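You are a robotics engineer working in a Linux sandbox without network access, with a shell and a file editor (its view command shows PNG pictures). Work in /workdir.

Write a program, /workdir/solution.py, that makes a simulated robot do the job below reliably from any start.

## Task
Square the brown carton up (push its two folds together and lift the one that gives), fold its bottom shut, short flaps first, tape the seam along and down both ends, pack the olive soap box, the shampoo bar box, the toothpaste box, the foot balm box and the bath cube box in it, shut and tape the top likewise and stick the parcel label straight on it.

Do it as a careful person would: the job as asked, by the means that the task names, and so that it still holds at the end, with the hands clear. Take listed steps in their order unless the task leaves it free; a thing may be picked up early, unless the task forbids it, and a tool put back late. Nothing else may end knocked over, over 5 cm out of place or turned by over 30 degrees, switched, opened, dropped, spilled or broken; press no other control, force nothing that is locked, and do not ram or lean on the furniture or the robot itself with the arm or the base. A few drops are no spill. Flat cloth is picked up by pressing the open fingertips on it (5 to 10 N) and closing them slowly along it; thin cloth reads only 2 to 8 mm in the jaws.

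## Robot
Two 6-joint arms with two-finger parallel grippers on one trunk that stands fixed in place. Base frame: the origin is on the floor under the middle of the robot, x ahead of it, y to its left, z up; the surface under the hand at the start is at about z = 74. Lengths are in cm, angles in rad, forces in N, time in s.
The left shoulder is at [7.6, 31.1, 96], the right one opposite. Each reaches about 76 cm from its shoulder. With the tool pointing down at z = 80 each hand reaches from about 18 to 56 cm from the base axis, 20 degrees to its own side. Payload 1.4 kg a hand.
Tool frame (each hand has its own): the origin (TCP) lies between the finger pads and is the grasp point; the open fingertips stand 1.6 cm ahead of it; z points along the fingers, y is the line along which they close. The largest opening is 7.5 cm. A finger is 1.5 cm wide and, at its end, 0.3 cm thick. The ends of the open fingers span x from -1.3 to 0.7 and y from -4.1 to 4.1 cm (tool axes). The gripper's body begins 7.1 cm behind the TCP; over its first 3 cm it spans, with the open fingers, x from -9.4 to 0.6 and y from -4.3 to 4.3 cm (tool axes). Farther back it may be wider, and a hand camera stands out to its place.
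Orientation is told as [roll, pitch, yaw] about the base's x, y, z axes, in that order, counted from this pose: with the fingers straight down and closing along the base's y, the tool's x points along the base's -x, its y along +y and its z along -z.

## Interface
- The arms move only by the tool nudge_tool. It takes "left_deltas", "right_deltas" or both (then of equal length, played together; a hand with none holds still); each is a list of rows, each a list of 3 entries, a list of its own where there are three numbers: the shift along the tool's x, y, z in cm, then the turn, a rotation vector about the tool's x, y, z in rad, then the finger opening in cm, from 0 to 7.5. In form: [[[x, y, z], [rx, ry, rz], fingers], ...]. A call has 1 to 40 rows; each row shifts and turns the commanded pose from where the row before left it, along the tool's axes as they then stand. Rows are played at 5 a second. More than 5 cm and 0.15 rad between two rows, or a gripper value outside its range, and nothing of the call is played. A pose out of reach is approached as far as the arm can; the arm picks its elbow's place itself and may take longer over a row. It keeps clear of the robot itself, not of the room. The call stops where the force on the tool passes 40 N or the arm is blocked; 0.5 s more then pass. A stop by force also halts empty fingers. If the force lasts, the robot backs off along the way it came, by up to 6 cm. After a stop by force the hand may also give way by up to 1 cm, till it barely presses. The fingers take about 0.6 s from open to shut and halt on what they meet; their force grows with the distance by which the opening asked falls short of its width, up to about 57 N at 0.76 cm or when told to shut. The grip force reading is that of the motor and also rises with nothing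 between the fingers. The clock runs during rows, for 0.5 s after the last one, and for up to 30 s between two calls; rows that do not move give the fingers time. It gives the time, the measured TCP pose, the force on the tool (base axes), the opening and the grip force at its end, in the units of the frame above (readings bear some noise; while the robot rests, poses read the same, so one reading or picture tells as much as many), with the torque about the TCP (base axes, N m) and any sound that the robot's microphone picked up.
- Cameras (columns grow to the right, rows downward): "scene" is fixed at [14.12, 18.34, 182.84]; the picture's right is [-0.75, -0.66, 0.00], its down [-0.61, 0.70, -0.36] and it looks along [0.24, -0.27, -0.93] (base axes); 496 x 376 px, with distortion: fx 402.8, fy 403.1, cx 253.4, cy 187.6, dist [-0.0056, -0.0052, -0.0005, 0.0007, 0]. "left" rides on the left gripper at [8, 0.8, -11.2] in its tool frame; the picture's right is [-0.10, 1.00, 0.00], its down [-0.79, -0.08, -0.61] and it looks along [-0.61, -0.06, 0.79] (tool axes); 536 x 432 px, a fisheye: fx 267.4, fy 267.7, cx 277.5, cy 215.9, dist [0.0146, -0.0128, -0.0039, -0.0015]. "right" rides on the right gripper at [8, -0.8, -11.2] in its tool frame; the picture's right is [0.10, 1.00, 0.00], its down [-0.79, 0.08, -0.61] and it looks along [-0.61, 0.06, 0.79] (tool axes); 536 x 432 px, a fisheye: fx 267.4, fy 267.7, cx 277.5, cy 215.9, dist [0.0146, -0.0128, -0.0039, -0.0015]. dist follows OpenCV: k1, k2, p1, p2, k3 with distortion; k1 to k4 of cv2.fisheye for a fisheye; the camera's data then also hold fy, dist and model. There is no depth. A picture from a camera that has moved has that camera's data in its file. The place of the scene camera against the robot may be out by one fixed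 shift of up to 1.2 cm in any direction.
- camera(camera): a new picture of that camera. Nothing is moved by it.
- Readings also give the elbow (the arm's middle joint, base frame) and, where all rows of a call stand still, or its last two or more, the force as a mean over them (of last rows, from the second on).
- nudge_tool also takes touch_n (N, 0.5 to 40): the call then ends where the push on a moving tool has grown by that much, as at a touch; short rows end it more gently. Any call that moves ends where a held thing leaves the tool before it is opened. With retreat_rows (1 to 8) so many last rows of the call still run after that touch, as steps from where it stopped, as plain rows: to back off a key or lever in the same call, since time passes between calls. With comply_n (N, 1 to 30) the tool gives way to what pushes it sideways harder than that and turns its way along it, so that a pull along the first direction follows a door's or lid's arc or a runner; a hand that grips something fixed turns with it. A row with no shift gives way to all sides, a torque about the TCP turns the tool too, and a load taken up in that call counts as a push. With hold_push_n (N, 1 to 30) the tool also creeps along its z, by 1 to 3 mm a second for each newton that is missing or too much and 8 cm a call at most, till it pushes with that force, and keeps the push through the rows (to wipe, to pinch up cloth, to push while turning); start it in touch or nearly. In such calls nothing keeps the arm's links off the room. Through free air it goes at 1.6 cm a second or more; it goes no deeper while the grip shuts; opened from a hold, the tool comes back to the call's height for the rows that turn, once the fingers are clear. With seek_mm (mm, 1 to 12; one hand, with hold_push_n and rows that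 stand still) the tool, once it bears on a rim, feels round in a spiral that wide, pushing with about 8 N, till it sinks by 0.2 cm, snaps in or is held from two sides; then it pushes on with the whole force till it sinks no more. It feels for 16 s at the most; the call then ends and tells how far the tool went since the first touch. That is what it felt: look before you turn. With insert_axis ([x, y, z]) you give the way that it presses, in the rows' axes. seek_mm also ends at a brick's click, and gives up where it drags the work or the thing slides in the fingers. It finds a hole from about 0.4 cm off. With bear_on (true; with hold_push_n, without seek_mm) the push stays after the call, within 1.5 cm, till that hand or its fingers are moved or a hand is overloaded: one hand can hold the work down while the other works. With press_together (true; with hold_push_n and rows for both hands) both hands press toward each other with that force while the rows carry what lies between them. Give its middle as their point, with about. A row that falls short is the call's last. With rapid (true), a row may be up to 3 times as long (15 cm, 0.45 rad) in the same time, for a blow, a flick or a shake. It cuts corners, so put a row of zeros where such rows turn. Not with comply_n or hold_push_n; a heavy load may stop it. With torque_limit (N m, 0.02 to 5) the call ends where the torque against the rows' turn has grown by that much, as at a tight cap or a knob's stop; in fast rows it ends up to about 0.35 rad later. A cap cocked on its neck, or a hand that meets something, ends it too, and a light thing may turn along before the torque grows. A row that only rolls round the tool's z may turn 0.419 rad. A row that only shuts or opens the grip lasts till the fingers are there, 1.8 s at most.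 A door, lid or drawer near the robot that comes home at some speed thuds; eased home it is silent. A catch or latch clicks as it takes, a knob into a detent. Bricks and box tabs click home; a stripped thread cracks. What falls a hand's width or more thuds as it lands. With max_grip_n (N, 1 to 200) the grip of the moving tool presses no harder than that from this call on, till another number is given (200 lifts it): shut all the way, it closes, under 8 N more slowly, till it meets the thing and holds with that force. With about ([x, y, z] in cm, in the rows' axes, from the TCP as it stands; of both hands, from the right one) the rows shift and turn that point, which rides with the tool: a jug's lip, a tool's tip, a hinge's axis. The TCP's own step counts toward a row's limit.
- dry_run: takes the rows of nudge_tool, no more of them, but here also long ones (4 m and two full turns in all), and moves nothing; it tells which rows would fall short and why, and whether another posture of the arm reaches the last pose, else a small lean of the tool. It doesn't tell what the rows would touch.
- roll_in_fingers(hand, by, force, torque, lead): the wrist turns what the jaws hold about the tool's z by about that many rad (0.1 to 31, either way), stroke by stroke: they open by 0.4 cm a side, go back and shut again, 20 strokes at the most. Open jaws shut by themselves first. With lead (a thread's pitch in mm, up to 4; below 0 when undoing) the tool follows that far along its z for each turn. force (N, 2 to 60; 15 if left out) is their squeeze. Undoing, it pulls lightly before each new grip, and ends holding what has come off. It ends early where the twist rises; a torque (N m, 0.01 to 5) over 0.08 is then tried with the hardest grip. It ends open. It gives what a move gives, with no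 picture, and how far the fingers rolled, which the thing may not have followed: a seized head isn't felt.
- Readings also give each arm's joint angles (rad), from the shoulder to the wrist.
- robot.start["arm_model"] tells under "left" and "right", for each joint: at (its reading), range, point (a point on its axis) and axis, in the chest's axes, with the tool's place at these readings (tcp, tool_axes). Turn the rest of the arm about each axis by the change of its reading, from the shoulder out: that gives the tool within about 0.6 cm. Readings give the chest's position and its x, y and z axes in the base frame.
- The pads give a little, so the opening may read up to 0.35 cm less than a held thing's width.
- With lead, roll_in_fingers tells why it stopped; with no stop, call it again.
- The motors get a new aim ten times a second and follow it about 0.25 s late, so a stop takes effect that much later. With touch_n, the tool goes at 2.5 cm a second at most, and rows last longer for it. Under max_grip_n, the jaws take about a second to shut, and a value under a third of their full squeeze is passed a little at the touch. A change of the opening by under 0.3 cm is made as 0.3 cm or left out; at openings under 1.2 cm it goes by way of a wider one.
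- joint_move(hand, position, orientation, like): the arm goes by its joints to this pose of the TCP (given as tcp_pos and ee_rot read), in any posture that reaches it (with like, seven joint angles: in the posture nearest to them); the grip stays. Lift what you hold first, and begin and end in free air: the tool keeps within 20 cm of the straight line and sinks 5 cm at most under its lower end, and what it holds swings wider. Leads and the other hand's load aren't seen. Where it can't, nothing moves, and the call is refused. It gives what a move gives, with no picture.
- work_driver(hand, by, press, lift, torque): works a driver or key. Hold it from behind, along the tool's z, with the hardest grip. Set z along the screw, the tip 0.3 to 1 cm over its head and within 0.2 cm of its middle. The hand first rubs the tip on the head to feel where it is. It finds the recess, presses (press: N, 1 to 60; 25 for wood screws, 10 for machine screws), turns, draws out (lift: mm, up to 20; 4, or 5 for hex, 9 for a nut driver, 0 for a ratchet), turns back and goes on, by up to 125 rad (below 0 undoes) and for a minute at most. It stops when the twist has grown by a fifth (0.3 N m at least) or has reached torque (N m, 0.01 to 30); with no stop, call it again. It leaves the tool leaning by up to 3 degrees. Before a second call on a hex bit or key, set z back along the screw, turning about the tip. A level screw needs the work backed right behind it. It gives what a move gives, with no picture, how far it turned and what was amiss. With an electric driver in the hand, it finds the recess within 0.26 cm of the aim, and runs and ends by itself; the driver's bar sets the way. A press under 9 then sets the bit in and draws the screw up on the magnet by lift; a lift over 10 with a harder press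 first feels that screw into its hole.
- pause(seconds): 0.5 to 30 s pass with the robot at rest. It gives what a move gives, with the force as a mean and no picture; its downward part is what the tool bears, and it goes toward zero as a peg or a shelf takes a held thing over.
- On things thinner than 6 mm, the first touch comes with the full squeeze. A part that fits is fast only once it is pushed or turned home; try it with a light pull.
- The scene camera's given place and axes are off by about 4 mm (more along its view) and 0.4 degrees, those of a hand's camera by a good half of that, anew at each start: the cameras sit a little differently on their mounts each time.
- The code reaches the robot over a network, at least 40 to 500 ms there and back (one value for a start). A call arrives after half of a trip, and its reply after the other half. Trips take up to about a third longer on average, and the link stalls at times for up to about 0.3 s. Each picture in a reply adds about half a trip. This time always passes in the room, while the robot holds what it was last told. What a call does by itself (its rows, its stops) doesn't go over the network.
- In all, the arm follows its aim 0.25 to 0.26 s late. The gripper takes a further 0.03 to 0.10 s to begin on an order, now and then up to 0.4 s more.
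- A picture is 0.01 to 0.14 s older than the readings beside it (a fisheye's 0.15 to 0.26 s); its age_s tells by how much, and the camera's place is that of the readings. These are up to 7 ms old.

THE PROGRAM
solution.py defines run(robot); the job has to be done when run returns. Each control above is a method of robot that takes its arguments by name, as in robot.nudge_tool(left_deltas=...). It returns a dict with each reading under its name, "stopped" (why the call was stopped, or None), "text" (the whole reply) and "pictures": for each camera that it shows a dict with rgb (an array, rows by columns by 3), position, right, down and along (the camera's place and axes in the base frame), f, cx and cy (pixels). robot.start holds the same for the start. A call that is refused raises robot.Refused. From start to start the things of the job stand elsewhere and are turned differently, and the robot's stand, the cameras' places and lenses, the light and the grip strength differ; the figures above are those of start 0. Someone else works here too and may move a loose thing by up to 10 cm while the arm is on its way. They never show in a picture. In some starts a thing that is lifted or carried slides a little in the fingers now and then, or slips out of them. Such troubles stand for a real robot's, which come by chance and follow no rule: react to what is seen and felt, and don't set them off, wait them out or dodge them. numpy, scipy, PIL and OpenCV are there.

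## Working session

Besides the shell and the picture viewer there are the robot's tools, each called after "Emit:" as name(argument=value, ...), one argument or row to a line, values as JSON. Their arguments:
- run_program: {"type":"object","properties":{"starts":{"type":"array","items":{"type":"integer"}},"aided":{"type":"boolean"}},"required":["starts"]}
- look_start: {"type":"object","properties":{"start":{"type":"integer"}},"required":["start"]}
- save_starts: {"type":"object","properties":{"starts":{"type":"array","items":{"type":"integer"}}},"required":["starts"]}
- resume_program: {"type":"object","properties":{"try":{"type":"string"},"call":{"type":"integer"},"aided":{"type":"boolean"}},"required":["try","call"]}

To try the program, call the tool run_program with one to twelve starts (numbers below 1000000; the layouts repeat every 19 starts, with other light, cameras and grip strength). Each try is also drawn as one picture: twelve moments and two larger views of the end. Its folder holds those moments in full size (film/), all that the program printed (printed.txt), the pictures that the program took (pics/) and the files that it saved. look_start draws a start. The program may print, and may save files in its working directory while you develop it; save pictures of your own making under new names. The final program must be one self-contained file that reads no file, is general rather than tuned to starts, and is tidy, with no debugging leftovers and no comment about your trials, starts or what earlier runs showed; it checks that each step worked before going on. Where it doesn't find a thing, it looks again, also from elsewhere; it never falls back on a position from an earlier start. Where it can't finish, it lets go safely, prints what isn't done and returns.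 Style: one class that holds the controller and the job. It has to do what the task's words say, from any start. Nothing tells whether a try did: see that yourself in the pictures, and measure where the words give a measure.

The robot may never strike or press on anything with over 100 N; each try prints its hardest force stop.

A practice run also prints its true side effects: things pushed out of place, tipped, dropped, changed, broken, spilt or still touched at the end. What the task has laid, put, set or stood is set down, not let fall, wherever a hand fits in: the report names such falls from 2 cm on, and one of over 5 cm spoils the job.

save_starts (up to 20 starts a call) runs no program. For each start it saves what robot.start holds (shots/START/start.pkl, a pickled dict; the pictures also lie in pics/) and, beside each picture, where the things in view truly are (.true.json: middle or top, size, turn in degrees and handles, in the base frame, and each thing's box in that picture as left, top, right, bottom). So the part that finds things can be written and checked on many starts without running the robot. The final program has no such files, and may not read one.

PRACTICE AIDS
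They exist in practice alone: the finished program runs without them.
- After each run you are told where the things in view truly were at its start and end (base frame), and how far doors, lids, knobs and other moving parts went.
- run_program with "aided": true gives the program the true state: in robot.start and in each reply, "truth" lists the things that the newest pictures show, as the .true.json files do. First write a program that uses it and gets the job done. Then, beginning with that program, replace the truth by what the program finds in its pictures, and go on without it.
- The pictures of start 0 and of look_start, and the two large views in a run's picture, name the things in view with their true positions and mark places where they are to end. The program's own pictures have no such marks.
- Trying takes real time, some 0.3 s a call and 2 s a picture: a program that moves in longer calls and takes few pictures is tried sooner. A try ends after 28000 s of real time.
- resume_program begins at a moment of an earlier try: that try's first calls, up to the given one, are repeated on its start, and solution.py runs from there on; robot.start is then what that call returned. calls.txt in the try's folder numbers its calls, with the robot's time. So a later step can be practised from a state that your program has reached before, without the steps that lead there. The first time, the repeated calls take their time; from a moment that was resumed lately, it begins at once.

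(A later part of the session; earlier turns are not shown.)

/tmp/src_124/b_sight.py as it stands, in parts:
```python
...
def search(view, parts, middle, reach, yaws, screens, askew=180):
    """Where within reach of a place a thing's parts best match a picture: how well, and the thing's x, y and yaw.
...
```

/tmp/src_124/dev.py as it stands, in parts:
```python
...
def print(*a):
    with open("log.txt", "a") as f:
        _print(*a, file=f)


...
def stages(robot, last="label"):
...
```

```bash
cd /workdir && cat w/ed114.py | head -60; ls runs | grep -E "^(119|120|124)_" | tr '\n' ' '; sed -n '/^== fold1/,/^== tape1/p' runs/124_start434/log.txt | cut -c1-200 | head -90
```

```text
import sys
sys.path.insert(0,'/workdir/w'); from ed import *
sub("f_flaps.py", '''        _, z = self.roll((wall, level - leg, -5, 7), (wall, level - 3.3, -5, 7, -1))
        self.roll((wall, 2 * level - 5.3 - z, -5, 6.5, -1))
        wall = max(wall, self.roll((wall, level - 2, -5, 0.8))[0] + 0.25)
        for over in (0.7, 1.4, 2.1):
''', '''        along, z = self.roll((wall, level - leg, -5, 7), (wall, level - 3.3, -5, 7, -1))
        tipped = np.clip(0.85 * (along - wall - 0.6), 0, 1.5)  # how far this end has risen as the carton gives way
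        self.roll((wall, 2 * level - 5.3 - z + tipped, -5, 6.5, -1))
        wall = max(wall, self.roll((wall, level - 2 + 0.7 * tipped, -5, 0.8))[0] + 0.25)
        for over in np.array([0.7, 1.4, 2.1]) + 0.7 * tipped:
''')
sub("j_label.py", '''        self.move(right=aims[3:], step=1.2)
        self.dbg_label("peeled")  #dbg
''', '')
sub("j_label.py", '''        self.carrying["right"] = "label", posture
''', '''        self.carrying["right"] = "label", posture
        self.move(right=aims[3:], step=1.2)
        self.dbg_label("peeled")  #dbg
''')
119_start404 119_start407 119_start412 119_start413 119_start414 119_start415 119_start416 119_start417 119_start418 119_start419 119_start420 119_start421 120_start415 124_start423 124_start432 124_start434 124_start435 124_start436 124_start437 124_start438 124_start439 124_start440 124_start441 124_start442 124_start443 == fold1 call 183 t=566
   cpu 111
   find[186h] gun 0.78/0.93/(-0.2) (53 -48 35) err (-0.0 -0.2 -0.1)
   find[188h] gun 0.00/0.93/(0.4) (53 -49 34) err (-0.3 -0.5 -1.3)
  T191 gun wall=90 ftf=2 rbf=96 ([34.5, -14.5, 87.1], -34.0, 90) 
       r: e=(0.2 0.1 0.4) f=(0.5 0.0 -0.1) g=2.18 
   choose hold the flaps down [(-0.0, 'left', (30,))]
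      still (1.00 0.23)
  T196 hold wall=89 bbf=91 fbf=91 ftf=3 lbf=99 rbf=96 ([34.4, -14.5, 87.1], -33.0, 90) 
       l: e=(-0.5 0.4 -0.1) f=(0.9 -0.6 -16.9) g=5.53 
  R197 (-8.0 4.0 -5.0) -> (-8.4 -0.1 4.0) f (0.1 0.6 -0.2) [34.4, -14.5, 87.1] -33.0 
      roller (0 0 10 47 51 51 49 46 5 0 37 45 4 0 0 0 0) (0.4 0.3 0.3 0.3 0.1 0.4) seam (-0.00 -0.02 -0.36)
  R200 (-8.0 1.2 -5.0 0.0 3.0 -5.5) -> (-8.2 -5.9 1.2) f (0.1 0.6 -3.1) [34.4, -14.5, 87.1] -33.0 
  R201 (-16.5 -5.8 -5.0) -> (-16.5 -0.4 -5.4) f (0.0 1.5 -0.9) [34.4, -14.5, 87.1] -33.0 
  R202 (-13.0 -5.8 -5.0 4.5) -> (-12.7 -0.2 -5.6) f (4.1 0.1 -0.4) [34.4, -14.4, 87.2] -33.0 
  R203 (-12.7 -2.1 -5.0 7.0 -1.0) -> (-11.5 -0.2 -1.7) f (6.3 -0.3 0.1) [33.8, -13.9, 87.4] -33.0  heard: rip
  R204 (-12.7 -0.7 -5.0 6.5 -1.0) -> (-11.3 -0.3 0.0) f (5.8 0.8 -0.9) [33.7, -13.8, 87.5] -33.0  heard: rip
  R205 (-12.7 -0.4 -5.0 0.8) -> (-12.3 -0.2 -0.1) f (0.5 0.3 -0.7) [33.9, -14.1, 87.4] -33.0 
  R206 (-9.6 2.3 -5.0 0.0 -0.5) -> (-9.9 -0.0 2.7) f (-0.0 0.5 -0.3) [34.1, -14.2, 87.3] -33.0 
  R207 (-9.9 1.2 -5.0 0.8 9.0) -> (-9.4 -0.5 1.1) f (0.7 0.6 -9.2) [34.5, -14.4, 87.1] -33.0  heard: rip
  R208 (-8.5 1.2 -5.0 1.2 11.0) -> (-8.4 -0.4 1.1) f (1.1 0.2 -10.9) [34.5, -14.4, 87.1] -33.0 
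  R209 (-7.0 1.2 -5.0 1.2 11.0) -> (-7.1 -0.2 1.1) f (1.1 -0.2 -10.7) [34.5, -14.4, 87.1] -33.0  heard: rip
  R210 (-5.5 1.2 -5.0 1.2 11.0) -> (-5.9 -0.2 1.1) f (1.2 -0.3 -10.4) [34.5, -14.4, 87.1] -33.0 
  R211 (-4.0 1.2 -5.0 1.2 11.0) -> (-4.3 -0.3 1.1) f (1.2 -0.4 -10.4) [34.5, -14.4, 87.1] -33.0  heard: rip
  R212 (-2.5 1.2 -5.0 1.2 11.0) -> (-2.8 -0.4 1.1) f (1.2 -0.1 -10.6) [34.5, -14.4, 87.1] -33.0  heard: rip
  T215 steady wall=89 bbf=91 btf=-1 fbf=91 lbf=99 rbf=96 ([34.4, -14.4, 87.1], -33.0, 90) 
       l: e=(-0.3 0.5 0.2) f=(0.5 -2.5 -17.2) g=0.0 
  R216 (-1.0 1.2 -1.0 1.2 11.0) -> (-0.7 -0.5 1.1) f (1.0 -0.1 -10.9) [34.4, -14.4, 87.1] -33.0  heard: rip
  R217 (0.4 1.2 4.0 1.2 11.0) -> (0.9 -0.4 1.1) f (0.9 0.1 -11.1) [34.4, -14.4, 87.1] -33.0  heard: rip
  R218 (1.9 1.2 10.0 1.2 11.0) -> (2.3 -0.3 1.1) f (0.8 -0.0 -11.1) [34.4, -14.4, 87.1] -33.0  heard: rip
  R219 (3.4 1.2 17.0 1.2 10.5) -> (3.9 -0.1 1.1) f (0.7 -0.1 -10.5) [34.4, -14.4, 87.1] -33.0 
  R220 (4.8 1.2 24.0 1.2 10.0) -> (5.5 -0.2 1.2) f (0.4 0.4 -10.4) [34.4, -14.4, 87.1] -33.0  heard: rip
  R221 (6.3 1.2 31.0 1.2 9.5) -> (6.8 -0.0 1.2) f (0.7 -0.2 -9.2) [34.4, -14.4, 87.1] -33.0  heard: rip
  R222 (7.8 1.2 39.0 1.2 9.0) -> (8.6 -0.1 1.2) f (0.0 0.6 -9.3) [34.4, -14.4, 87.1] -33.0  heard: rip
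  R223 (9.4 1.2 46.0 1.0 7.0) -> (10.1 -0.2 1.2) f (0.2 0.1 -7.0) [34.4, -14.4, 87.1] -33.0  heard: rip
  R224 (11.0 1.2 46.0 1.0 7.0) -> (13.2 -0.4 -0.2) f (-1.2 1.1 -5.5) [34.4, -14.5, 87.1] -33.0 
   !! near right -0.5 robot in roll<tape<tape_shut
  R225 (13.2 -1.4 46.0) -> (13.4 0.0 -0.9) f (-1.1 0.8 -1.0) [34.4, -14.5, 87.1] -33.0 
   !! near right -0.1 robot in roll<tape<tape_shut
  R226 (11.7 -1.4 46.0 -3.0 0.8) -> (12.6 0.3 -1.3) f (-4.4 0.8 -1.9) [34.4, -14.5, 87.1] -33.0  heard: rip
   !! near right -0.2 robot in roll<tape<tape_shut
  R227 (12.6 -1.2 46.0 -5.0 0.9) -> (12.5 -0.5 -1.2) f (-3.5 -2.0 0.7) [34.5, -14.5, 87.1] -33.0 
   !! near right -0.2 robot in roll<tape<tape_shut
  R228 (12.6 -3.3 46.0 -5.0 0.9) -> (12.5 -0.5 -2.9) f (-5.3 0.3 -1.3) [34.5, -14.5, 87.1] -33.0  heard: rip
   !! near right -0.1 robot in roll<tape<tape_shut
  R229 (12.6 -6.4 46.0 -5.0 0.9) -> (12.6 -0.4 -6.0) f (-5.7 0.6 -1.6) [34.5, -14.5, 87.1] -33.0  heard: rip
   !! near right -0.1 robot in roll<tape<tape_shut
  R230 (14.1 -5.8 38.0) -> (14.2 -0.2 -5.7) f (0.7 -1.3 0.8) [34.5, -14.5, 87.1] -33.0 
  R231 (15.6 -4.9 30.5) -> (15.7 -0.2 -4.7) f (0.1 -0.4 0.1) [34.5, -14.5, 87.1] -33.0 
  R232 (17.6 -4.3 27.5) -> (17.6 0.0 -4.0) f (0.5 -1.4 0.7) [34.5, -14.5, 87.1] -33.0 
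  R233 (19.6 -3.7 24.5) -> (19.8 -0.1 -3.2) f (-0.4 0.4 -1.0) [34.5, -14.5, 87.1] -33.0 
  R234 (21.6 -3.1 21.5) -> (21.8 -0.2 -2.7) f (-0.3 0.3 -0.9) [34.5, -14.5, 87.1] -33.0  heard: snap
   laid[242] gun (53 -49 34) err (0.1 -0.0 -0.3)
      top 1 (1.00 0.56)
   SEE[244] (39.1 -7.5 87.1) yaw -33 sh 88 fl (90 90 90 90) agree 0.97 sup 0.64 (1.13 0.59 1.04 1.08 1.09 1.13 1.11) | err (0.0 0.1) yaw 0.4 sh 0.0  [34.5, -14.4, 87.1] | exp (0.1 -0.1) -1 1
      tape (0.93 0.92 0.92 0.91 0.90 0.89 0.87 0.86 0.83 0.81 0.78) (0.54 0.52 0.51 0.51 0.50 0.48 0.47 0.46 0.43 0.40 0.38)
      tape (1.09 1.08 1.09) (0.70 0.67 0.69)
      tape (0.75 0.72 0.69) (0.33 0.29 0.27)
== tape1 call 250 t=725
```

```bash
cd /workdir && grep -n -A45 "^def stages" src/*.py | cut -c1-190; cat build.py; grep -l "tape does not lie" runs/1[01]*/log.txt runs/12*/log.txt runs/09*/log.txt runs/08[79]*/log.txt 2>/dev/null
```

```text
src/dev.py:231:def stages(robot, last="label"):
src/dev.py-232-    c, stage = make(robot, Dev)
src/dev.py-233-    import time
src/dev.py-234-    for name, (_, step) in list(zip(NAMES, c.steps()))[NAMES.index(stage) + 1 if stage else 0:NAMES.index(last) + 1]:
src/dev.py-235-        c.stage = name
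src/dev.py-236-        try:
src/dev.py-237-            if not c.attempt(step):
src/dev.py-238-                _print("gave up", name); return c
src/dev.py-239-        except Exception:
src/dev.py-240-            print(traceback.format_exc()); _print("crash", name, c.robot.n); return c
src/dev.py-241-        c.mark(name); print("   cpu", round(time.process_time()))
src/dev.py-242-    _print("done")
src/dev.py-243-    return c
"""usage: build.py extra.py [state.pkl]   (dev build)  |  build.py final"""
import sys, glob, base64, zlib, pickle
parts = sorted(glob.glob('/workdir/src/[a-y]_*.py'))
s = "".join(open(p).read() for p in parts)
if sys.argv[1] == 'final':
    s += open('/workdir/src/z_run.py').read()
    s = ''.join(l for l in s.splitlines(True) if '#dbg' not in l)
else:
    st = ''
    if len(sys.argv) > 2:
        raw = open(sys.argv[2], 'rb').read()
        st = base64.b64encode(zlib.compress(raw)).decode()
        print('resume at call', pickle.loads(raw)[:2])
    s += open('/workdir/src/dev.py').read() + f"\nSTATE = '{st}'\n" + open(sys.argv[1]).read()
compile(s, 'solution.py', 'exec')
open('/workdir/solution.py', 'w').write(s)
runs/101_start302/log.txt
runs/101_start337/log.txt
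runs/111_start385/log.txt
runs/119_start415/log.txt
runs/095_start327/log.txt
runs/087_start302/log.txt
runs/087_start318/log.txt
runs/089_start302/log.txt
```

```bash
cd /workdir && cat > w/s59.py <<'EOF'
"""first-corner readings of all logged tape passes"""
import glob,re,sys
import numpy as np
rows=[]
for f in sorted(glob.glob('/workdir/runs/1[012]*/log.txt')):
    L=open(f).read().split('\n')
    idx=[i for i,l in enumerate(L) if re.search(r'R\d+ \(-8.0 1.2 -5.0 0.0 3.0',l)]
    for n,i in enumerate(idx):
        R=[]
        for l in L[i:i+70]:
            m=re.match(r'\s+R\d+ \((.*?)\) -> \((.*?)\) f \((.*?)\)(.*)',l)
            if m: R.append(([float(x) for x in m[1].split()],[float(x) for x in m[2].split()],[float(x) for x in m[3].split()],m[4]))
            if 'steady' in l or 'TROUBLE' in l.upper(): break
        j=idx[n+1] if n+1<len(idx) else len(L)
        seg='\n'.join(L[i:j]); seg=seg.split('\n== ')[0]
        bad='tape does not lie' in seg
        tp=re.findall(r'tape \(.*?\) \((.*?)\)',seg)
        if len(R)<8: continue
        snd=''.join('S' if 'snap' in r[3] else 'r' if 'rip' in r[3] else '.' for r in R[2:])
        rows.append((f.split('/')[-2].replace('_start','_'),bad,R,snd,tp))
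if __name__=='__main__':
    from collections import Counter
    print(len(rows),Counter(r[3][:6] for r in rows if not r[1]))
    for name,bad,R,snd,tp in rows:
        if bad or 'S' in snd:
            print(name,'BAD' if bad else 'ok',snd,'lev',R[0][1][2],' '.join(f"[{r[1][0]:.1f} {r[1][2]:.1f} f{r[2][0]:.1f}]" for r in R[2:8]),'|',tp[-1][-20:] if tp else '')
EOF
w/py s59.py
```

```text
139 Counter({'rSr..r': 56, '.r...r': 39, '.rr..r': 30, '.r....': 4, 'rS...r': 2, '.rr.rr': 1, '......': 1, '.r..rS': 1})
101_302 BAD rSr..rr.rrr lev 1.4 [-13.1 -5.5 f4.4] [-12.9 -2.0 f6.7] [-12.9 -0.5 f6.3] [-13.4 -0.5 f0.9] [-11.0 2.5 f-0.0] [-10.7 1.7 f0.7] | 0.09 0.08 0.10
101_329 ok rSr..rrr.rr lev 1.4 [-13.1 -5.5 f4.4] [-12.8 -1.9 f6.8] [-12.8 -0.6 f6.3] [-13.3 -0.5 f1.0] [-10.8 2.6 f-0.1] [-10.1 1.3 f0.6] | 0.44 0.40 0.38
101_333 ok rSr..rrrr.r lev 1.5 [-12.9 -5.6 f4.2] [-12.5 -1.9 f6.5] [-12.6 -0.5 f6.1] [-13.2 -0.5 f0.8] [-11.0 2.5 f-0.1] [-10.5 1.4 f0.7] | 0.41 0.42 0.40
101_336 ok rSr..rr.rrr lev 1.3 [-12.8 -5.5 f4.0] [-12.5 -2.0 f6.3] [-12.5 -0.7 f5.9] [-13.1 -0.8 f0.6] [-11.0 2.4 f-0.0] [-10.6 1.1 f0.7] | 0.12 0.12 0.11
101_337 BAD .rr..rr.rrr lev 1.2 [-13.1 -5.6 f4.3] [-12.7 -1.8 f6.7] [-12.7 -0.5 f6.2] [-13.3 -0.5 f0.9] [-11.0 2.2 f-0.2] [-10.6 1.3 f0.6] | 0.01 0.00 -0.00
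101_337 ok rS...rrr.rr lev 1.1 [-13.0 -5.7 f4.1] [-12.6 -1.8 f6.6] [-12.7 -0.9 f6.0] [-13.2 -0.9 f0.7] [-11.0 2.3 f-0.1] [-10.3 1.1 f0.7] | 0.40 0.39 0.38
101_339 ok rSr..rrrrr. lev 1.2 [-12.8 -5.8 f4.3] [-12.5 -2.2 f6.7] [-12.6 -1.0 f6.3] [-13.1 -0.9 f0.9] [-10.8 2.2 f-0.0] [-9.9 1.1 f0.6] | 0.28 0.29 0.27
101_341 ok rSr..rrr.rr lev 1.5 [-13.1 -5.2 f4.5] [-12.8 -1.5 f6.7] [-12.8 -0.5 f6.3] [-13.5 -0.3 f1.0] [-11.1 2.6 f-0.0] [-10.4 1.5 f0.7] | 0.48 0.41 0.40
101_347 ok rSr..rrr.rr lev 1.4 [-12.8 -5.6 f4.2] [-12.3 -2.0 f6.5] [-12.4 -0.6 f6.1] [-13.0 -0.6 f0.9] [-10.6 2.4 f-0.1] [-10.1 1.3 f0.7] | 0.45 0.43 0.43
101_349 ok rSr..rr.rrr lev 1.4 [-13.2 -5.5 f4.3] [-12.8 -1.8 f6.6] [-12.9 -0.8 f6.2] [-13.5 -0.8 f0.9] [-11.2 2.4 f-0.0] [-10.7 1.3 f0.8] | 0.42 0.40 0.37
108_350 ok rSr..rrr.rr lev 1.3 [-13.0 -5.3 f4.3] [-12.6 -1.8 f6.6] [-12.7 -0.6 f6.1] [-13.2 -0.5 f0.9] [-10.7 2.7 f-0.1] [-10.0 1.2 f0.7] | 0.47 0.36 0.34
108_352 ok .r.....S.rrr. lev 1.4 [-13.4 -5.3 f4.5] [-11.4 -1.1 f5.9] [-11.4 -0.8 f5.4] [-12.4 -0.3 f0.1] [-11.2 3.0 f0.4] [-13.3 -0.3 f0.1] | 0.01 0.00 -0.00
108_352 ok .r.....S.rrr. lev 1.5 [-13.4 -5.2 f4.5] [-11.4 -1.0 f6.0] [-11.4 -0.8 f5.4] [-12.5 -0.4 f0.1] [-10.9 3.0 f0.2] [-13.9 0.2 f0.2] | 0.00 -0.00 -0.00
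108_352 ok .r.....S.rrr. lev 1.3 [-13.3 -5.4 f4.4] [-11.3 -1.4 f5.8] [-11.3 -0.4 f5.4] [-12.4 -0.5 f0.1] [-11.0 3.0 f0.4] [-13.2 -0.3 f-0.0] | 0.01 0.01 -0.00
108_352 ok .r.....Sr.rrr lev 1.3 [-13.2 -5.4 f4.3] [-11.4 -1.3 f5.9] [-11.4 -0.8 f5.4] [-12.4 -0.3 f0.1] [-11.0 2.9 f0.4] [-13.1 -0.4 f-0.2] | 
108_355 ok rSr..rr.rrr lev 1.5 [-12.9 -5.4 f4.2] [-12.6 -1.7 f6.6] [-12.7 -0.4 f6.1] [-13.2 -0.5 f0.8] [-10.9 2.5 f-0.1] [-10.4 1.5 f0.7] | 0.44 0.41 0.39
108_356 ok rSr..rrr.rr lev 1.5 [-12.9 -5.3 f4.3] [-12.4 -1.8 f6.6] [-12.4 -0.4 f6.2] [-13.2 -0.3 f0.9] [-10.6 2.7 f-0.1] [-10.2 1.5 f0.7] | 0.40 0.36 0.34
108_358 ok rSr..rrrr.r lev 1.3 [-13.2 -5.6 f4.3] [-12.8 -1.9 f6.6] [-12.9 -0.7 f6.1] [-13.4 -0.8 f0.8] [-11.1 2.2 f-0.2] [-10.9 1.3 f0.7] | 0.40 0.40 0.38
108_361 ok rSr..rr.rrr lev 1.4 [-12.7 -5.6 f4.0] [-12.3 -1.9 f6.4] [-12.4 -0.6 f5.9] [-13.0 -0.7 f0.7] [-10.7 2.3 f-0.1] [-10.3 1.3 f0.6] | 0.42 0.42 0.40
108_362 ok rSr..rrr.rr lev 1.3 [-13.0 -5.6 f4.4] [-12.6 -2.0 f6.6] [-12.7 -0.7 f6.2] [-13.3 -0.6 f0.9] [-10.9 2.5 f-0.1] [-10.2 1.2 f0.6] | 0.53 0.40 0.39
108_363 ok rSr..rrrr.r lev 1.6 [-12.8 -5.4 f4.2] [-12.4 -1.8 f6.7] [-12.4 -0.4 f6.2] [-13.0 -0.3 f0.9] [-10.6 2.5 f-0.1] [-9.9 1.5 f0.6] | 0.41 0.39 0.36
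108_364 ok rSr..rrrrr. lev 1.6 [-13.1 -5.3 f4.4] [-12.7 -1.7 f6.7] [-12.8 -0.5 f6.3] [-13.4 -0.3 f1.0] [-11.0 2.7 f-0.0] [-10.4 1.5 f0.7] | 0.41 0.40 0.37
109_352 ok rSr..rrr.rr lev 1.3 [-13.0 -5.5 f4.3] [-12.6 -1.8 f6.5] [-12.7 -0.8 f6.1] [-13.2 -0.3 f0.8] [-11.0 2.4 f-0.1] [-10.3 1.2 f0.6] | 0.46 0.44 0.43
109_357 ok rSr..rr.rrr lev 1.3 [-13.1 -6.4 f3.8] [-12.6 -2.8 f5.9] [-12.7 -0.8 f5.4] [-13.4 -1.2 f0.4] [-11.0 1.7 f-0.7] [-10.9 1.3 f0.0] | 0.33 0.34 0.32
109_365 ok rSr..rrr.rr lev 1.4 [-12.9 -5.5 f4.2] [-12.5 -2.0 f6.5] [-12.6 -0.5 f6.0] [-13.2 -0.5 f0.7] [-11.0 2.4 f-0.2] [-10.5 1.3 f0.8] | 0.40 0.38 0.36
109_368 ok rSr..rrr.rr lev 1.4 [-12.8 -5.6 f4.2] [-12.5 -1.7 f6.6] [-12.5 -0.5 f6.2] [-13.2 -0.6 f1.0] [-10.8 2.5 f0.1] [-10.2 1.3 f0.8] | 0.43 0.38 0.35
109_370 ok rSr..rr.rr. lev 1.3 [-13.1 -5.6 f4.4] [-12.8 -2.2 f6.6] [-12.8 -0.6 f6.2] [-13.5 -0.4 f0.9] [-11.3 2.2 f-0.0] [-11.0 1.3 f0.8] | 0.42 0.41 0.39
109_372 ok rSr..rr.rrr lev 1.5 [-12.9 -5.4 f4.3] [-12.6 -1.9 f6.7] [-12.7 -0.4 f6.2] [-13.2 -0.3 f0.9] [-11.1 2.6 f0.1] [-10.6 1.5 f0.9] | 0.40 0.41 0.37
109_373 ok rSr..rr.rrr lev 1.4 [-13.0 -5.5 f4.3] [-12.6 -1.8 f6.7] [-12.7 -0.7 f6.2] [-13.2 -0.5 f0.9] [-10.8 2.4 f-0.1] [-10.3 1.3 f0.6] | 0.40 0.36 0.35
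109_376 ok rSr..rrr.rr lev 1.6 [-13.1 -5.4 f4.4] [-12.8 -1.7 f6.6] [-12.8 -0.4 f6.2] [-13.4 -0.4 f0.9] [-11.1 2.6 f-0.2] [-10.5 1.5 f0.7] | 0.41 0.38 0.37
109_378 ok rSr..rr.rr. lev 1.5 [-12.8 -5.5 f4.3] [-12.4 -2.0 f6.7] [-12.5 -0.4 f6.3] [-13.1 -0.4 f1.0] [-10.7 2.4 f-0.2] [-10.3 1.4 f0.6] | 0.38 0.37 0.33
111_380 ok rSr..rrr.rr lev 1.7 [-12.8 -4.9 f4.3] [-12.3 -1.2 f6.8] [-12.4 -0.4 f6.2] [-13.0 0.1 f0.9] [-10.8 3.1 f-0.0] [-10.1 1.7 f0.7] | 0.42 0.40 0.39
111_381 ok rSr..rrr.rr lev 1.5 [-13.3 -5.3 f4.4] [-12.9 -1.8 f6.6] [-13.0 -0.5 f6.2] [-13.6 -0.5 f0.9] [-11.2 2.6 f-0.1] [-10.7 1.4 f0.8] | 0.44 0.42 0.42
111_382 ok rS...rrr.rr lev 1.4 [-12.9 -5.2 f4.3] [-12.4 -1.6 f6.6] [-12.5 -0.6 f6.1] [-13.1 -0.4 f0.8] [-10.9 2.8 f-0.1] [-10.0 1.3 f0.7] | 0.39 0.38 0.34
111_383 ok rSr..rrr.rr lev 1.3 [-13.0 -5.6 f4.2] [-12.5 -1.9 f6.7] [-12.6 -0.8 f6.1] [-13.3 -0.8 f0.9] [-11.1 2.3 f-0.0] [-10.6 1.3 f0.8] | 0.41 0.37 0.34
111_384 ok rSr..rr.rrr lev 1.6 [-13.1 -5.4 f4.6] [-12.7 -1.5 f6.6] [-12.8 -0.5 f6.1] [-13.3 -0.2 f0.8] [-10.9 2.6 f-0.1] [-10.3 1.6 f0.7] | 0.42 0.37 0.36
111_385 BAD .rr..r..r.r lev 1.9 [-12.7 -5.2 f4.2] [-12.3 -1.0 f6.7] [-12.4 0.0 f6.2] [-13.0 0.1 f0.8] [-10.9 2.8 f0.0] [-10.9 2.5 f0.8] | 0.01 0.02 -0.01
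111_385 ok rSr..rr.rrr lev 1.6 [-12.8 -5.2 f4.2] [-12.4 -1.6 f6.6] [-12.4 -0.4 f6.1] [-13.1 -0.4 f0.8] [-10.8 2.7 f-0.0] [-10.2 1.5 f0.7] | 0.41 0.39 0.38
111_388 ok rSr..rr.rrr lev 1.3 [-12.9 -5.7 f4.2] [-12.6 -2.1 f6.5] [-12.6 -0.6 f6.1] [-13.2 -0.6 f0.9] [-11.0 2.3 f-0.0] [-10.5 1.2 f0.6] | 0.46 0.44 0.42
111_389 ok rSr..rrrr.r lev 1.6 [-13.1 -5.4 f4.4] [-12.8 -1.8 f6.7] [-12.8 -0.4 f6.2] [-13.3 -0.4 f0.9] [-11.0 2.6 f-0.1] [-10.6 1.6 f0.8] | 0.41 0.38 0.38
111_390 ok rSr..rr.rrr lev 1.3 [-13.0 -5.4 f4.2] [-12.5 -1.9 f6.3] [-12.5 -0.5 f6.0] [-13.3 -0.4 f0.8] [-10.7 2.4 f-0.3] [-10.2 1.2 f0.5] | 0.42 0.42 0.38
119_404 ok rSr..rrr.rr lev 1.6 [-12.8 -5.3 f4.2] [-12.4 -1.9 f6.7] [-12.4 -0.1 f6.3] [-13.0 -0.1 f0.9] [-10.6 2.5 f-0.1] [-10.0 1.5 f0.7] | 0.43 0.41 0.39
119_407 ok rSr..rrr.rr lev 1.4 [-13.2 -5.6 f4.4] [-12.8 -1.8 f6.6] [-12.8 -0.6 f6.0] [-13.3 -0.5 f0.8] [-11.0 2.4 f-0.1] [-10.3 1.3 f0.7] | 0.42 0.36 0.34
119_412 ok rSr..rr.rrr lev 1.7 [-12.7 -5.3 f4.2] [-12.5 -1.5 f6.6] [-12.5 -0.4 f6.1] [-13.1 -0.4 f0.8] [-10.6 2.6 f-0.1] [-10.1 1.6 f0.7] | 0.43 0.41 0.40
119_413 ok rSr..rrrr.r lev 1.4 [-13.1 -5.3 f4.5] [-12.6 -1.9 f6.6] [-12.7 -0.7 f6.1] [-13.4 -0.5 f0.9] [-11.0 2.8 f-0.0] [-10.3 1.3 f0.7] | 0.40 0.36 0.33
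119_414 ok rSr..rr.rrr lev 1.3 [-13.2 -5.8 f4.7] [-12.7 -2.0 f6.6] [-12.8 -0.8 f6.1] [-13.6 -0.8 f1.0] [-11.1 2.1 f-0.1] [-10.8 1.3 f0.8] | 0.35 0.33 0.31
119_415 BAD .r.....S.rrr. lev 1.2 [-12.8 -5.7 f4.2] [-11.0 -1.5 f6.0] [-10.9 -0.6 f5.4] [-12.1 -0.6 f0.3] [-10.3 2.3 f0.1] [-12.8 -0.6 f-0.0] | -0.01 0.19 0.24
119_415 BAD .r.....Sr.rrr lev 1.2 [-12.9 -5.7 f4.3] [-10.9 -1.5 f5.9] [-10.9 -1.1 f5.3] [-12.1 -0.5 f0.3] [-10.9 2.4 f0.5] [-12.9 -0.5 f0.0] | 0.01 0.32 0.37
119_415 ok .r..rS.rr.rrr lev 1.2 [-13.0 -5.7 f4.4] [-10.9 -1.4 f5.8] [-10.9 -0.8 f5.4] [-12.1 -0.6 f0.3] [-10.8 2.5 f0.5] [-13.1 -0.8 f0.1] | 0.29 0.28 0.31
119_415 ok rSr..rrrr.r lev 1.0 [-13.0 -6.3 f4.4] [-12.5 -2.6 f6.7] [-12.6 -0.8 f6.3] [-13.2 -1.2 f0.9] [-10.6 1.7 f-0.2] [-10.1 1.0 f0.5] | 0.40 0.40 0.37
119_416 ok rSr..rr.rrr lev 1.3 [-12.9 -5.6 f4.4] [-12.6 -2.0 f6.8] [-12.7 -0.7 f6.2] [-13.2 -0.8 f0.9] [-10.6 2.3 f-0.0] [-9.9 1.1 f0.6] | 0.40 0.37 0.34
119_417 ok rSr..rrr.rr lev 1.6 [-13.0 -5.3 f4.4] [-12.6 -1.7 f6.6] [-12.7 -0.3 f6.2] [-13.3 -0.3 f0.9] [-11.1 2.6 f-0.0] [-10.5 1.6 f0.8] | 0.44 0.40 0.39
119_418 ok rSr..rrrr.r lev 1.3 [-12.8 -5.7 f4.2] [-12.3 -1.8 f6.5] [-12.3 -0.8 f6.0] [-13.1 -0.6 f0.8] [-10.6 2.2 f-0.1] [-10.0 1.2 f0.6] | 0.42 0.42 0.39
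119_419 ok rSr..rrr.rr lev 1.5 [-13.0 -5.3 f4.4] [-12.6 -1.7 f6.7] [-12.7 -0.5 f6.3] [-13.3 -0.5 f0.9] [-10.7 2.6 f-0.0] [-10.0 1.4 f0.6] | 0.47 0.39 0.38
119_420 ok rSr..rrrr.r lev 1.4 [-12.9 -5.8 f4.3] [-12.5 -2.3 f6.6] [-12.6 -0.3 f6.2] [-13.1 -0.6 f0.8] [-11.0 2.2 f-0.1] [-10.4 1.2 f0.6] | 0.40 0.39 0.38
119_421 ok rSr..rrr.rr lev 1.4 [-13.0 -5.4 f4.4] [-12.6 -1.8 f6.6] [-12.7 -0.7 f6.2] [-13.3 -0.7 f0.9] [-10.8 2.7 f-0.0] [-10.1 1.4 f0.7] | 0.37 0.39 0.36
124_423 ok rSr..rrr.rr lev 1.2 [-12.9 -5.8 f4.2] [-12.4 -1.9 f6.6] [-12.5 -0.7 f6.1] [-13.1 -0.3 f0.7] [-10.7 2.4 f-0.2] [-10.0 1.2 f0.6] | 0.41 0.37 0.35
124_432 ok rSr..rr.rrr lev 1.0 [-12.7 -6.2 f4.0] [-12.2 -2.6 f6.4] [-12.3 -0.9 f6.0] [-12.9 -0.9 f0.7] [-10.5 2.1 f-0.2] [-10.0 1.0 f0.5] | 0.36 0.36 0.34
124_434 ok rSr..rr.rrr lev 1.1 [-12.8 -5.9 f4.2] [-12.4 -2.2 f6.5] [-12.5 -0.9 f6.1] [-13.1 -0.8 f0.8] [-10.8 2.1 f-0.1] [-10.4 1.0 f0.7] | 0.30 0.32 0.30
124_435 ok rSr..rr.rrr lev 1.4 [-13.1 -5.8 f4.4] [-12.7 -2.1 f6.6] [-12.8 -0.6 f6.1] [-13.5 -0.6 f0.9] [-10.9 2.1 f-0.2] [-10.7 1.4 f0.7] | 0.41 0.40 0.39
124_436 ok rSr..rrr.rr lev 1.4 [-13.1 -5.5 f4.4] [-12.8 -1.8 f6.7] [-12.9 -0.6 f6.2] [-13.4 -0.6 f0.9] [-11.0 2.3 f-0.1] [-10.4 1.4 f0.7] | 0.13 0.12 0.15
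124_437 ok rSr..rrr.rr lev 1.4 [-12.9 -5.4 f4.3] [-12.6 -1.7 f6.7] [-12.7 -0.7 f6.2] [-13.2 -0.2 f0.8] [-11.0 2.5 f-0.0] [-10.4 1.3 f0.7] | 0.47 0.45 0.42
124_438 ok rSr..rr.rrr lev 1.1 [-13.1 -6.1 f4.0] [-12.7 -2.4 f6.3] [-12.7 -0.9 f5.8] [-13.4 -1.0 f0.6] [-11.3 2.0 f-0.1] [-11.0 1.0 f0.7] | 0.46 0.43 0.40
124_439 ok rSr..rrrr.r lev 1.3 [-12.9 -5.7 f4.3] [-12.7 -1.8 f6.7] [-12.7 -0.7 f6.3] [-13.3 -0.6 f0.9] [-10.8 2.4 f-0.1] [-10.2 1.2 f0.7] | 0.45 0.41 0.39
124_440 ok rSr..rrrr.r lev 1.3 [-13.0 -5.4 f4.3] [-12.6 -1.9 f6.6] [-12.7 -0.5 f6.2] [-13.3 -0.3 f0.9] [-11.1 2.5 f-0.0] [-10.5 1.3 f0.8] | 0.41 0.40 0.37
124_441 ok rSr..rrr.rr lev 1.6 [-13.0 -5.4 f4.3] [-12.7 -1.8 f6.6] [-12.8 -0.4 f6.1] [-13.3 -0.3 f0.8] [-10.9 2.6 f-0.2] [-10.5 1.5 f0.6] | 0.46 0.38 0.35
124_442 ok rSr..rrr.rr lev 1.7 [-12.9 -5.3 f4.3] [-12.5 -1.7 f6.7] [-12.6 0.0 f6.4] [-13.2 -0.1 f1.0] [-10.7 2.8 f-0.1] [-10.2 1.6 f0.7] | 0.43 0.38 0.36
124_443 ok rSr..r.rr.r lev 1.2 [-14.0 -5.6 f4.8] [-13.7 -2.0 f6.8] [-13.8 -1.0 f6.2] [-14.3 -0.7 f0.9] [-11.9 2.2 f-0.2] [-12.0 1.8 f0.8] | 0.37 0.34 0.42
```

```bash
cd /workdir && cat > w/e63.py <<'EOF'

def run(robot):
    stages(robot, "tape1")
EOF
python3 build.py w/e63.py; cat > w/s60.py <<'EOF'
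from s59 import *
for name,bad,R,snd,tp in rows:
    y=R[3][1][0]-R[2][1][0]
    if y>0.62 and name[:3]>='111': print(name,int(name[4:])%19,'BAD' if bad else 'ok',snd[:7],f'yield {y:.1f} wall {R[2][1][0]:.1f} lev {R[0][1][2]}', re.findall(r'\[.*?\]',R[2][3]), re.findall(r'\[.*?\]',R[4][3]))
EOF
w/py s60.py; grep -n -A42 "def move(" src/c_motion.py; grep -n -A12 "def fingertip" src/a_head.py src/b_sight.py src/c_motion.py
```

```text
111_390 10 ok .r...rr yield 1.3 wall -13.0 lev 1.4 ['[34.7, -13.8, 87.1]'] ['[34.1, -13.2, 87.5]']
119_415 16 BAD .r..... yield 1.8 wall -12.8 lev 1.2 ['[34.7, -14.5, 87.2]'] ['[33.6, -13.7, 87.6]']
119_415 16 BAD .r..... yield 2.0 wall -12.9 lev 1.2 ['[34.5, -14.4, 87.2]'] ['[33.1, -13.2, 87.7]']
119_415 16 ok .r..rS. yield 2.1 wall -13.0 lev 1.2 ['[34.7, -14.8, 87.2]'] ['[33.3, -13.6, 87.8]']
120_415 16 ok .rr..r. yield 1.5 wall -12.7 lev 1.2 ['[34.7, -14.4, 87.2]'] ['[33.7, -13.7, 87.6]']
124_432 14 ok .rr..rr yield 0.7 wall -12.7 lev 1.2 ['[35.5, -13.7, 87.1]'] ['[35.4, -13.6, 87.3]']
124_434 16 ok .rr..r. yield 1.2 wall -12.7 lev 1.2 ['[34.4, -14.4, 87.2]'] ['[33.7, -13.8, 87.5]']
124_443 6 ok .rr..r. yield 0.7 wall -13.6 lev 1.4 ['[34.0, -13.3, 87.1]'] ['[33.7, -13.0, 87.5]']
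89:    def move(self, left=None, right=None, step=3.0, turn=0.11, rest=0, **options):
90-        """Takes one hand or both through their aims, leg by leg together."""
91-        paths = {hand: self.completed(hand, path) for hand, path in (("left", left), ("right", right))
92-                 if path is not None}
93-        legs = max(len(path) for path in paths.values()) - 1
94-        counts = np.ones(legs, int)
95-        for hand, path in paths.items():
96-            path += [path[-1]] * (legs + 1 - len(path))
97-            poses = [self.sent[hand]] + [self.command(hand, aim) for aim in path[1:]]
98-            for k, (a, b) in enumerate(zip(poses, poses[1:])):
99-                size = max(np.linalg.norm(b[0] - a[0]) / step, np.linalg.norm(rotvec(a[1].T @ b[1])) / turn)
100-                counts[k] = max(counts[k], int(np.ceil(size - 1e-6)))
101-        rows = {}
102-        for hand, path in paths.items():
103-            aims = [self.between(a, b, (k + 1) / n) for a, b, n in zip(path, path[1:], counts) for k in range(n)]
104-            rows[hand] = [(aim, self.command(hand, aim)) for aim in aims + [aims[-1]] * rest]
105-            if min(self.reach(hand, *zip(*(pose for _, pose in rows[hand]))), self.solved(hand, aims)[1].min()) < -0.005:
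106-                raise Trouble(f"the {hand} arm does not reach far enough")
107-        for first in range(0, int(counts.sum()) + rest, 40):
108-            if self.play({hand: r[first:first + 40] for hand, r in rows.items()}, options):
109-                return False
110-        return True
111-
112-    def play(self, rows, options):
113-        """One call of the robot. Tells whether it ended early."""
114-        deltas = {}
115-        for hand, steps in rows.items():
116-            p, R = self.sent[hand]
117-            deltas[hand + "_deltas"] = []
118-            for aim, (next_p, next_R) in steps:
119-                shift, twist = R.T @ (next_p - p), rotvec(R.T @ next_R)
120-                shift *= min(1.0, 4.95 / max(np.linalg.norm(shift), 1e-9))
121-                twist *= min(1.0, 0.149 / max(np.linalg.norm(twist), 1e-9))
122-                deltas[hand + "_deltas"].append([shift.tolist(), twist.tolist(), min(float(aim.gap), 7.5)])
123-                p, R = p + R @ shift, R @ Rotation.from_rotvec(twist).as_matrix()
124-            self.aim[hand], self.sent[hand] = steps[-1][0], (p, R)
125-        self.last = self.robot.nudge_tool(**deltas, **options)
126-        short, stop = re.search(r".*out of reach.*", self.last["text"]), self.last["stopped"] or ""
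127-        lost = [(hand, self.carrying[hand][0]) for hand in SIDE if self.carrying[hand] and f"({hand} hand): the held" in stop]
128-        for hand, _ in lost:
129-            self.held[hand] = self.carrying[hand] = None
130-        self.body_margin += 0.7 * bool(short and "body" in short.group())
131-        for hand in SIDE if stop else rows if short else ():
src/a_head.py:146:def fingertip(point, R, gap=None, push=None, at=TIP):
src/a_head.py-147-    """The aim that puts the tool's point `at` on `point`."""
src/a_head.py-148-    return Aim(np.asarray(point, float) - R @ at, R, gap, push, at)
src/a_head.py-149-
src/a_head.py-150-
src/a_head.py-151-def dot(a, b):
src/a_head.py-152-    return np.sum(a * b, axis=-1)
src/a_head.py-153-
src/a_head.py-154-
src/a_head.py-155-def inverse_kinematics(arm, p, R):
src/a_head.py-156-    """Joint angles for tool poses, and how far they are from any limit (below zero: out of reach)."""
src/a_head.py-157-    s, x, z = arm.side, R[..., 0], R[..., 2]
src/a_head.py-158-    w = p - 4.4 * x - 16.62 * z - arm.shoulder
```

Emit:
run_program(
  starts=[453,451,407],
  aided=true,
)

```text
start 453: the program ran to its end; ended at 795 s after 264 calls; force stops 0; side effects: none; picture: runs/126_start453/film.png
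truly, at the start (base frame, cm): brown carton middle [48.9, 7.1, 74.2], turned -80.0 degrees; olive soap box middle [66.8, 31.8, 75.5], turned 117.0 degrees; brown carton inside top [44.5, 6.3, 82.3], turned -80.0 degrees; shampoo bar box middle [42.0, 42.5, 75.5], turned -154.0 degrees; toothpaste box middle [71.0, 17.4, 75.5], turned 75.0 degrees; foot balm box middle [37.4, 22.2, 75.8], turned -80.0 degrees; bath cube box middle [47.0, 28.3, 75.6], turned -98.0 degrees; parcel label middle [74.5, -27.7, 81.5], turned -102.0 degrees; brown carton front bottom flap middle [39.9, 5.4, 74.2], turned to 0.0 degrees (shut 90.0, open 0.0); brown carton left bottom flap middle [39.6, 8.9, 74.8], turned to 0.0 degrees (shut 90.0, open 0.0); brown carton back bottom flap middle [42.8, -10.3, 75.1], turned to 0.0 degrees (shut 90.0, open 0.0); brown carton left wall middle [48.2, 10.5, 74.8], turned to 2.0 degrees (shut 90.0, open 0.0); brown carton back wall middle [51.8, -8.6, 75.1], turned to 178.0 degrees (shut 90.0, open 0.0); brown carton left top flap middle [56.8, 12.1, 74.8], turned to 0.0 degrees (shut 90.0, open 0.0); brown carton front top flap middle [57.9, 8.7, 74.2], turned to 0.0 degrees (shut 90.0, open 0.0); brown carton back top flap middle [60.8, -7.0, 75.1], turned to 0.0 degrees (shut 90.0, open 0.0)
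truly, at the end (base frame, cm): brown carton middle [35.5, -14.8, 87.1], turned -31.0 degrees; olive soap box middle [52.7, 49.7, 75.5], turned -158.0 degrees; brown carton inside top [39.7, -7.8, 91.6], turned -31.0 degrees; shampoo bar box middle [42.0, 42.5, 75.5], turned -154.0 degrees; toothpaste box middle [57.8, 34.3, 75.5], turned -56.0 degrees; foot balm box middle [37.4, 22.2, 75.8], turned -80.0 degrees; bath cube box middle [47.0, 28.3, 75.6], turned -98.0 degrees; parcel label middle [74.5, -27.7, 81.5], turned -102.0 degrees
truly, parts that move: brown carton front bottom flap turns from 90 (shut) to 0 (open) degrees: 0 at the start, -8.3 to 90.8 on the way, 90.6 at the end; brown carton left bottom flap turns from 90 (shut) to 0 (open) degrees: 0 at the start, 0 to 161.3 on the way, 98.1 at the end; brown carton back bottom flap turns from 90 (shut) to 0 (open) degrees: 0 at the start, -6 to 90.7 on the way, 90.6 at the end; brown carton left wall turns from 90 (shut) to 0 (open) degrees: 2 at the start, 2 to 134.1 on the way, 88.7 at the end; brown carton back wall turns from 90 (shut) to 0 (open) degrees: 178 at the start, 45.9 to 178 on the way, 91.3 at the end; brown carton left top flap turns from 90 (shut) to 0 (open) degrees: 0 at the start, -0.6 to 0 on the way, -0.6 at the end; brown carton front top flap turns from 90 (shut) to 0 (open) degrees: 0 at the start, 0 to 2.1 on the way, 1.3 at the end; brown carton back top flap turns from 90 (shut) to 0 (open) degrees: 0 at the start, -2.4 to 1.2 on the way, -0.3 at the end
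trouble room 61 the gun has slipped out of the fingers
done

start 451: the program ran to its end; ended at 707 s after 251 calls; force stops 0; side effects: none; picture: runs/126_start451/film.png
truly, at the start (base frame, cm): brown carton middle [28.6, -7.9, 74.2], turned -62.0 degrees; olive soap box middle [51.8, 2.5, 75.5], turned 100.0 degrees; brown carton inside top [24.6, -10.0, 82.3], turned -62.0 degrees; shampoo bar box middle [23.8, 9.3, 75.5], turned 96.0 degrees; toothpaste box middle [31.4, 21.0, 75.5], turned 179.0 degrees; foot balm box middle [55.9, -17.0, 75.8], turned 84.0 degrees; bath cube box middle [48.5, 13.4, 75.6], turned -47.0 degrees; parcel label middle [62.7, -35.2, 81.5], turned -93.0 degrees; brown carton back wall middle [36.0, -22.1, 75.1], turned to 178.0 degrees (shut 90.0, open 0.0); brown carton back bottom flap middle [27.9, -26.3, 75.1], turned to 0.0 degrees (shut 90.0, open 0.0); brown carton back top flap middle [44.1, -17.8, 75.1], turned to 0.0 degrees (shut 90.0, open 0.0); brown carton left top flap middle [34.7, -0.8, 74.8], turned to 0.0 degrees (shut 90.0, open 0.0); brown carton front top flap middle [36.7, -3.7, 74.2], turned to 0.0 degrees (shut 90.0, open 0.0); brown carton left wall middle [26.9, -4.8, 74.8], turned to 2.0 degrees (shut 90.0, open 0.0); brown carton front bottom flap middle [20.5, -12.2, 74.2], turned to 0.0 degrees (shut 90.0, open 0.0); brown carton left bottom flap middle [19.2, -8.9, 74.8], turned to 0.0 degrees (shut 90.0, open 0.0)
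truly, at the end (base frame, cm): brown carton middle [35.1, -14.2, 87.1], turned -31.0 degrees; olive soap box middle [44.9, 29.5, 75.5], turned 179.0 degrees; brown carton inside top [39.4, -7.2, 91.6], turned -31.0 degrees; shampoo bar box middle [47.4, 39.7, 75.5], turned -167.0 degrees; toothpaste box middle [31.4, 21.0, 75.5], turned 179.0 degrees; foot balm box middle [39.6, 46.9, 75.8], turned 116.0 degrees; bath cube box middle [57.3, 29.6, 75.6], turned 0.0 degrees; parcel label middle [62.7, -35.2, 81.5], turned -93.0 degrees; blue tape gun middle [38.2, -48.1, 76.9], turned 17.0 degrees
truly, parts that move: brown carton back wall turns from 90 (shut) to 0 (open) degrees: 178 at the start, 46.9 to 178 on the way, 89.4 at the end; brown carton back bottom flap turns from 90 (shut) to 0 (open) degrees: 0 at the start, -5.3 to 90.7 on the way, 90.7 at the end; brown carton back top flap turns from 90 (shut) to 0 (open) degrees: 0 at the start, -0.6 to 0.7 on the way, 0.3 at the end; brown carton left top flap turns from 90 (shut) to 0 (open) degrees: 0 at the start, -0.4 to 0 on the way, -0.4 at the end; brown carton front top flap turns from 90 (shut) to 0 (open) degrees: 0 at the start, 0 to 1.9 on the way, 1.4 at the end; brown carton left wall turns from 90 (shut) to 0 (open) degrees: 2 at the start, 2 to 133.1 on the way, 90.6 at the end; brown carton front bottom flap turns from 90 (shut) to 0 (open) degrees: 0 at the start, -8.5 to 90.6 on the way, 90.5 at the end; brown carton left bottom flap turns from 90 (shut) to 0 (open) degrees: 0 at the start, -0.2 to 160.3 on the way, 98.3 at the end
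trouble room 92 the foot balm box has been moved
done

start 407: the program ran to its end; ended at 774 s after 245 calls; force stops 0; side effects: none; picture: runs/126_start407/film.png
truly, at the start (base frame, cm): brown carton middle [29.3, -10.4, 74.2], turned -76.0 degrees; olive soap box middle [48.3, 12.2, 75.5], turned 81.0 degrees; brown carton inside top [25.0, -11.5, 82.3], turned -76.0 degrees; shampoo bar box middle [36.2, 12.4, 75.5], turned 173.0 degrees; toothpaste box middle [26.3, 24.8, 75.5], turned 5.0 degrees; foot balm box middle [52.6, -15.8, 75.8], turned 30.0 degrees; bath cube box middle [49.3, 26.1, 75.6], turned 54.0 degrees; parcel label middle [64.8, -35.9, 81.5], turned -63.0 degrees; blue tape gun middle [35.3, -45.3, 76.9], turned -2.0 degrees; brown carton right bottom flap middle [25.6, -31.4, 74.5], turned to -0.0 degrees (shut 90.0, open 0.0); brown carton right wall middle [34.0, -29.4, 74.5], turned to 2.0 degrees (shut 90.0, open 0.0); brown carton back bottom flap middle [24.3, -28.1, 75.1], turned to 0.0 degrees (shut 90.0, open 0.0); brown carton back wall middle [33.2, -25.9, 75.1], turned to 178.0 degrees (shut 90.0, open 0.0); brown carton right top flap middle [42.5, -27.2, 74.5], turned to -0.0 degrees (shut 90.0, open 0.0); brown carton back top flap middle [42.1, -23.7, 75.1], turned to 0.0 degrees (shut 90.0, open 0.0)
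truly, at the end (base frame, cm): olive soap box middle [49.5, 37.1, 75.5], turned -170.0 degrees; brown carton inside top [39.8, -6.9, 91.6], turned -33.0 degrees; shampoo bar box middle [44.3, 46.9, 75.5], turned -66.0 degrees; toothpaste box middle [26.3, 24.8, 75.5], turned 5.0 degrees; foot balm box middle [36.6, 34.6, 75.8], turned 98.0 degrees; bath cube box middle [49.3, 26.1, 75.6], turned 54.0 degrees; parcel label middle [64.8, -35.9, 81.5], turned -63.0 degrees; blue tape gun middle [35.0, -47.9, 76.9], turned 16.0 degrees
truly, parts that move: brown carton right bottom flap turns from 90 (shut) to 0 (open) degrees: -0 at the start, -0 to 161.1 on the way, 98.1 at the end; brown carton right wall turns from 90 (shut) to 0 (open) degrees: 2 at the start, 2 to 135 on the way, 90.1 at the end; brown carton back bottom flap turns from 90 (shut) to 0 (open) degrees: 0 at the start, -5.7 to 90.8 on the way, 90.8 at the end; brown carton back wall turns from 90 (shut) to 0 (open) degrees: 178 at the start, 45 to 178 on the way, 89.9 at the end; brown carton right top flap turns from 90 (shut) to 0 (open) degrees: -0 at the start, -0 to 0.2 on the way, 0.2 at the end; brown carton back top flap turns from 90 (shut) to 0 (open) degrees: 0 at the start, -0.6 to 2 on the way, 0.4 at the end; brown carton left wall turns from 90 (shut) to 0 (open) degrees: 2 at the start, 2 to 135 on the way, 90.1 at the end; brown carton left bottom flap turns from 90 (shut) to 0 (open) degrees: 0 at the start, -0.8 to 160.8 on the way, 98.7 at the end
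done
```

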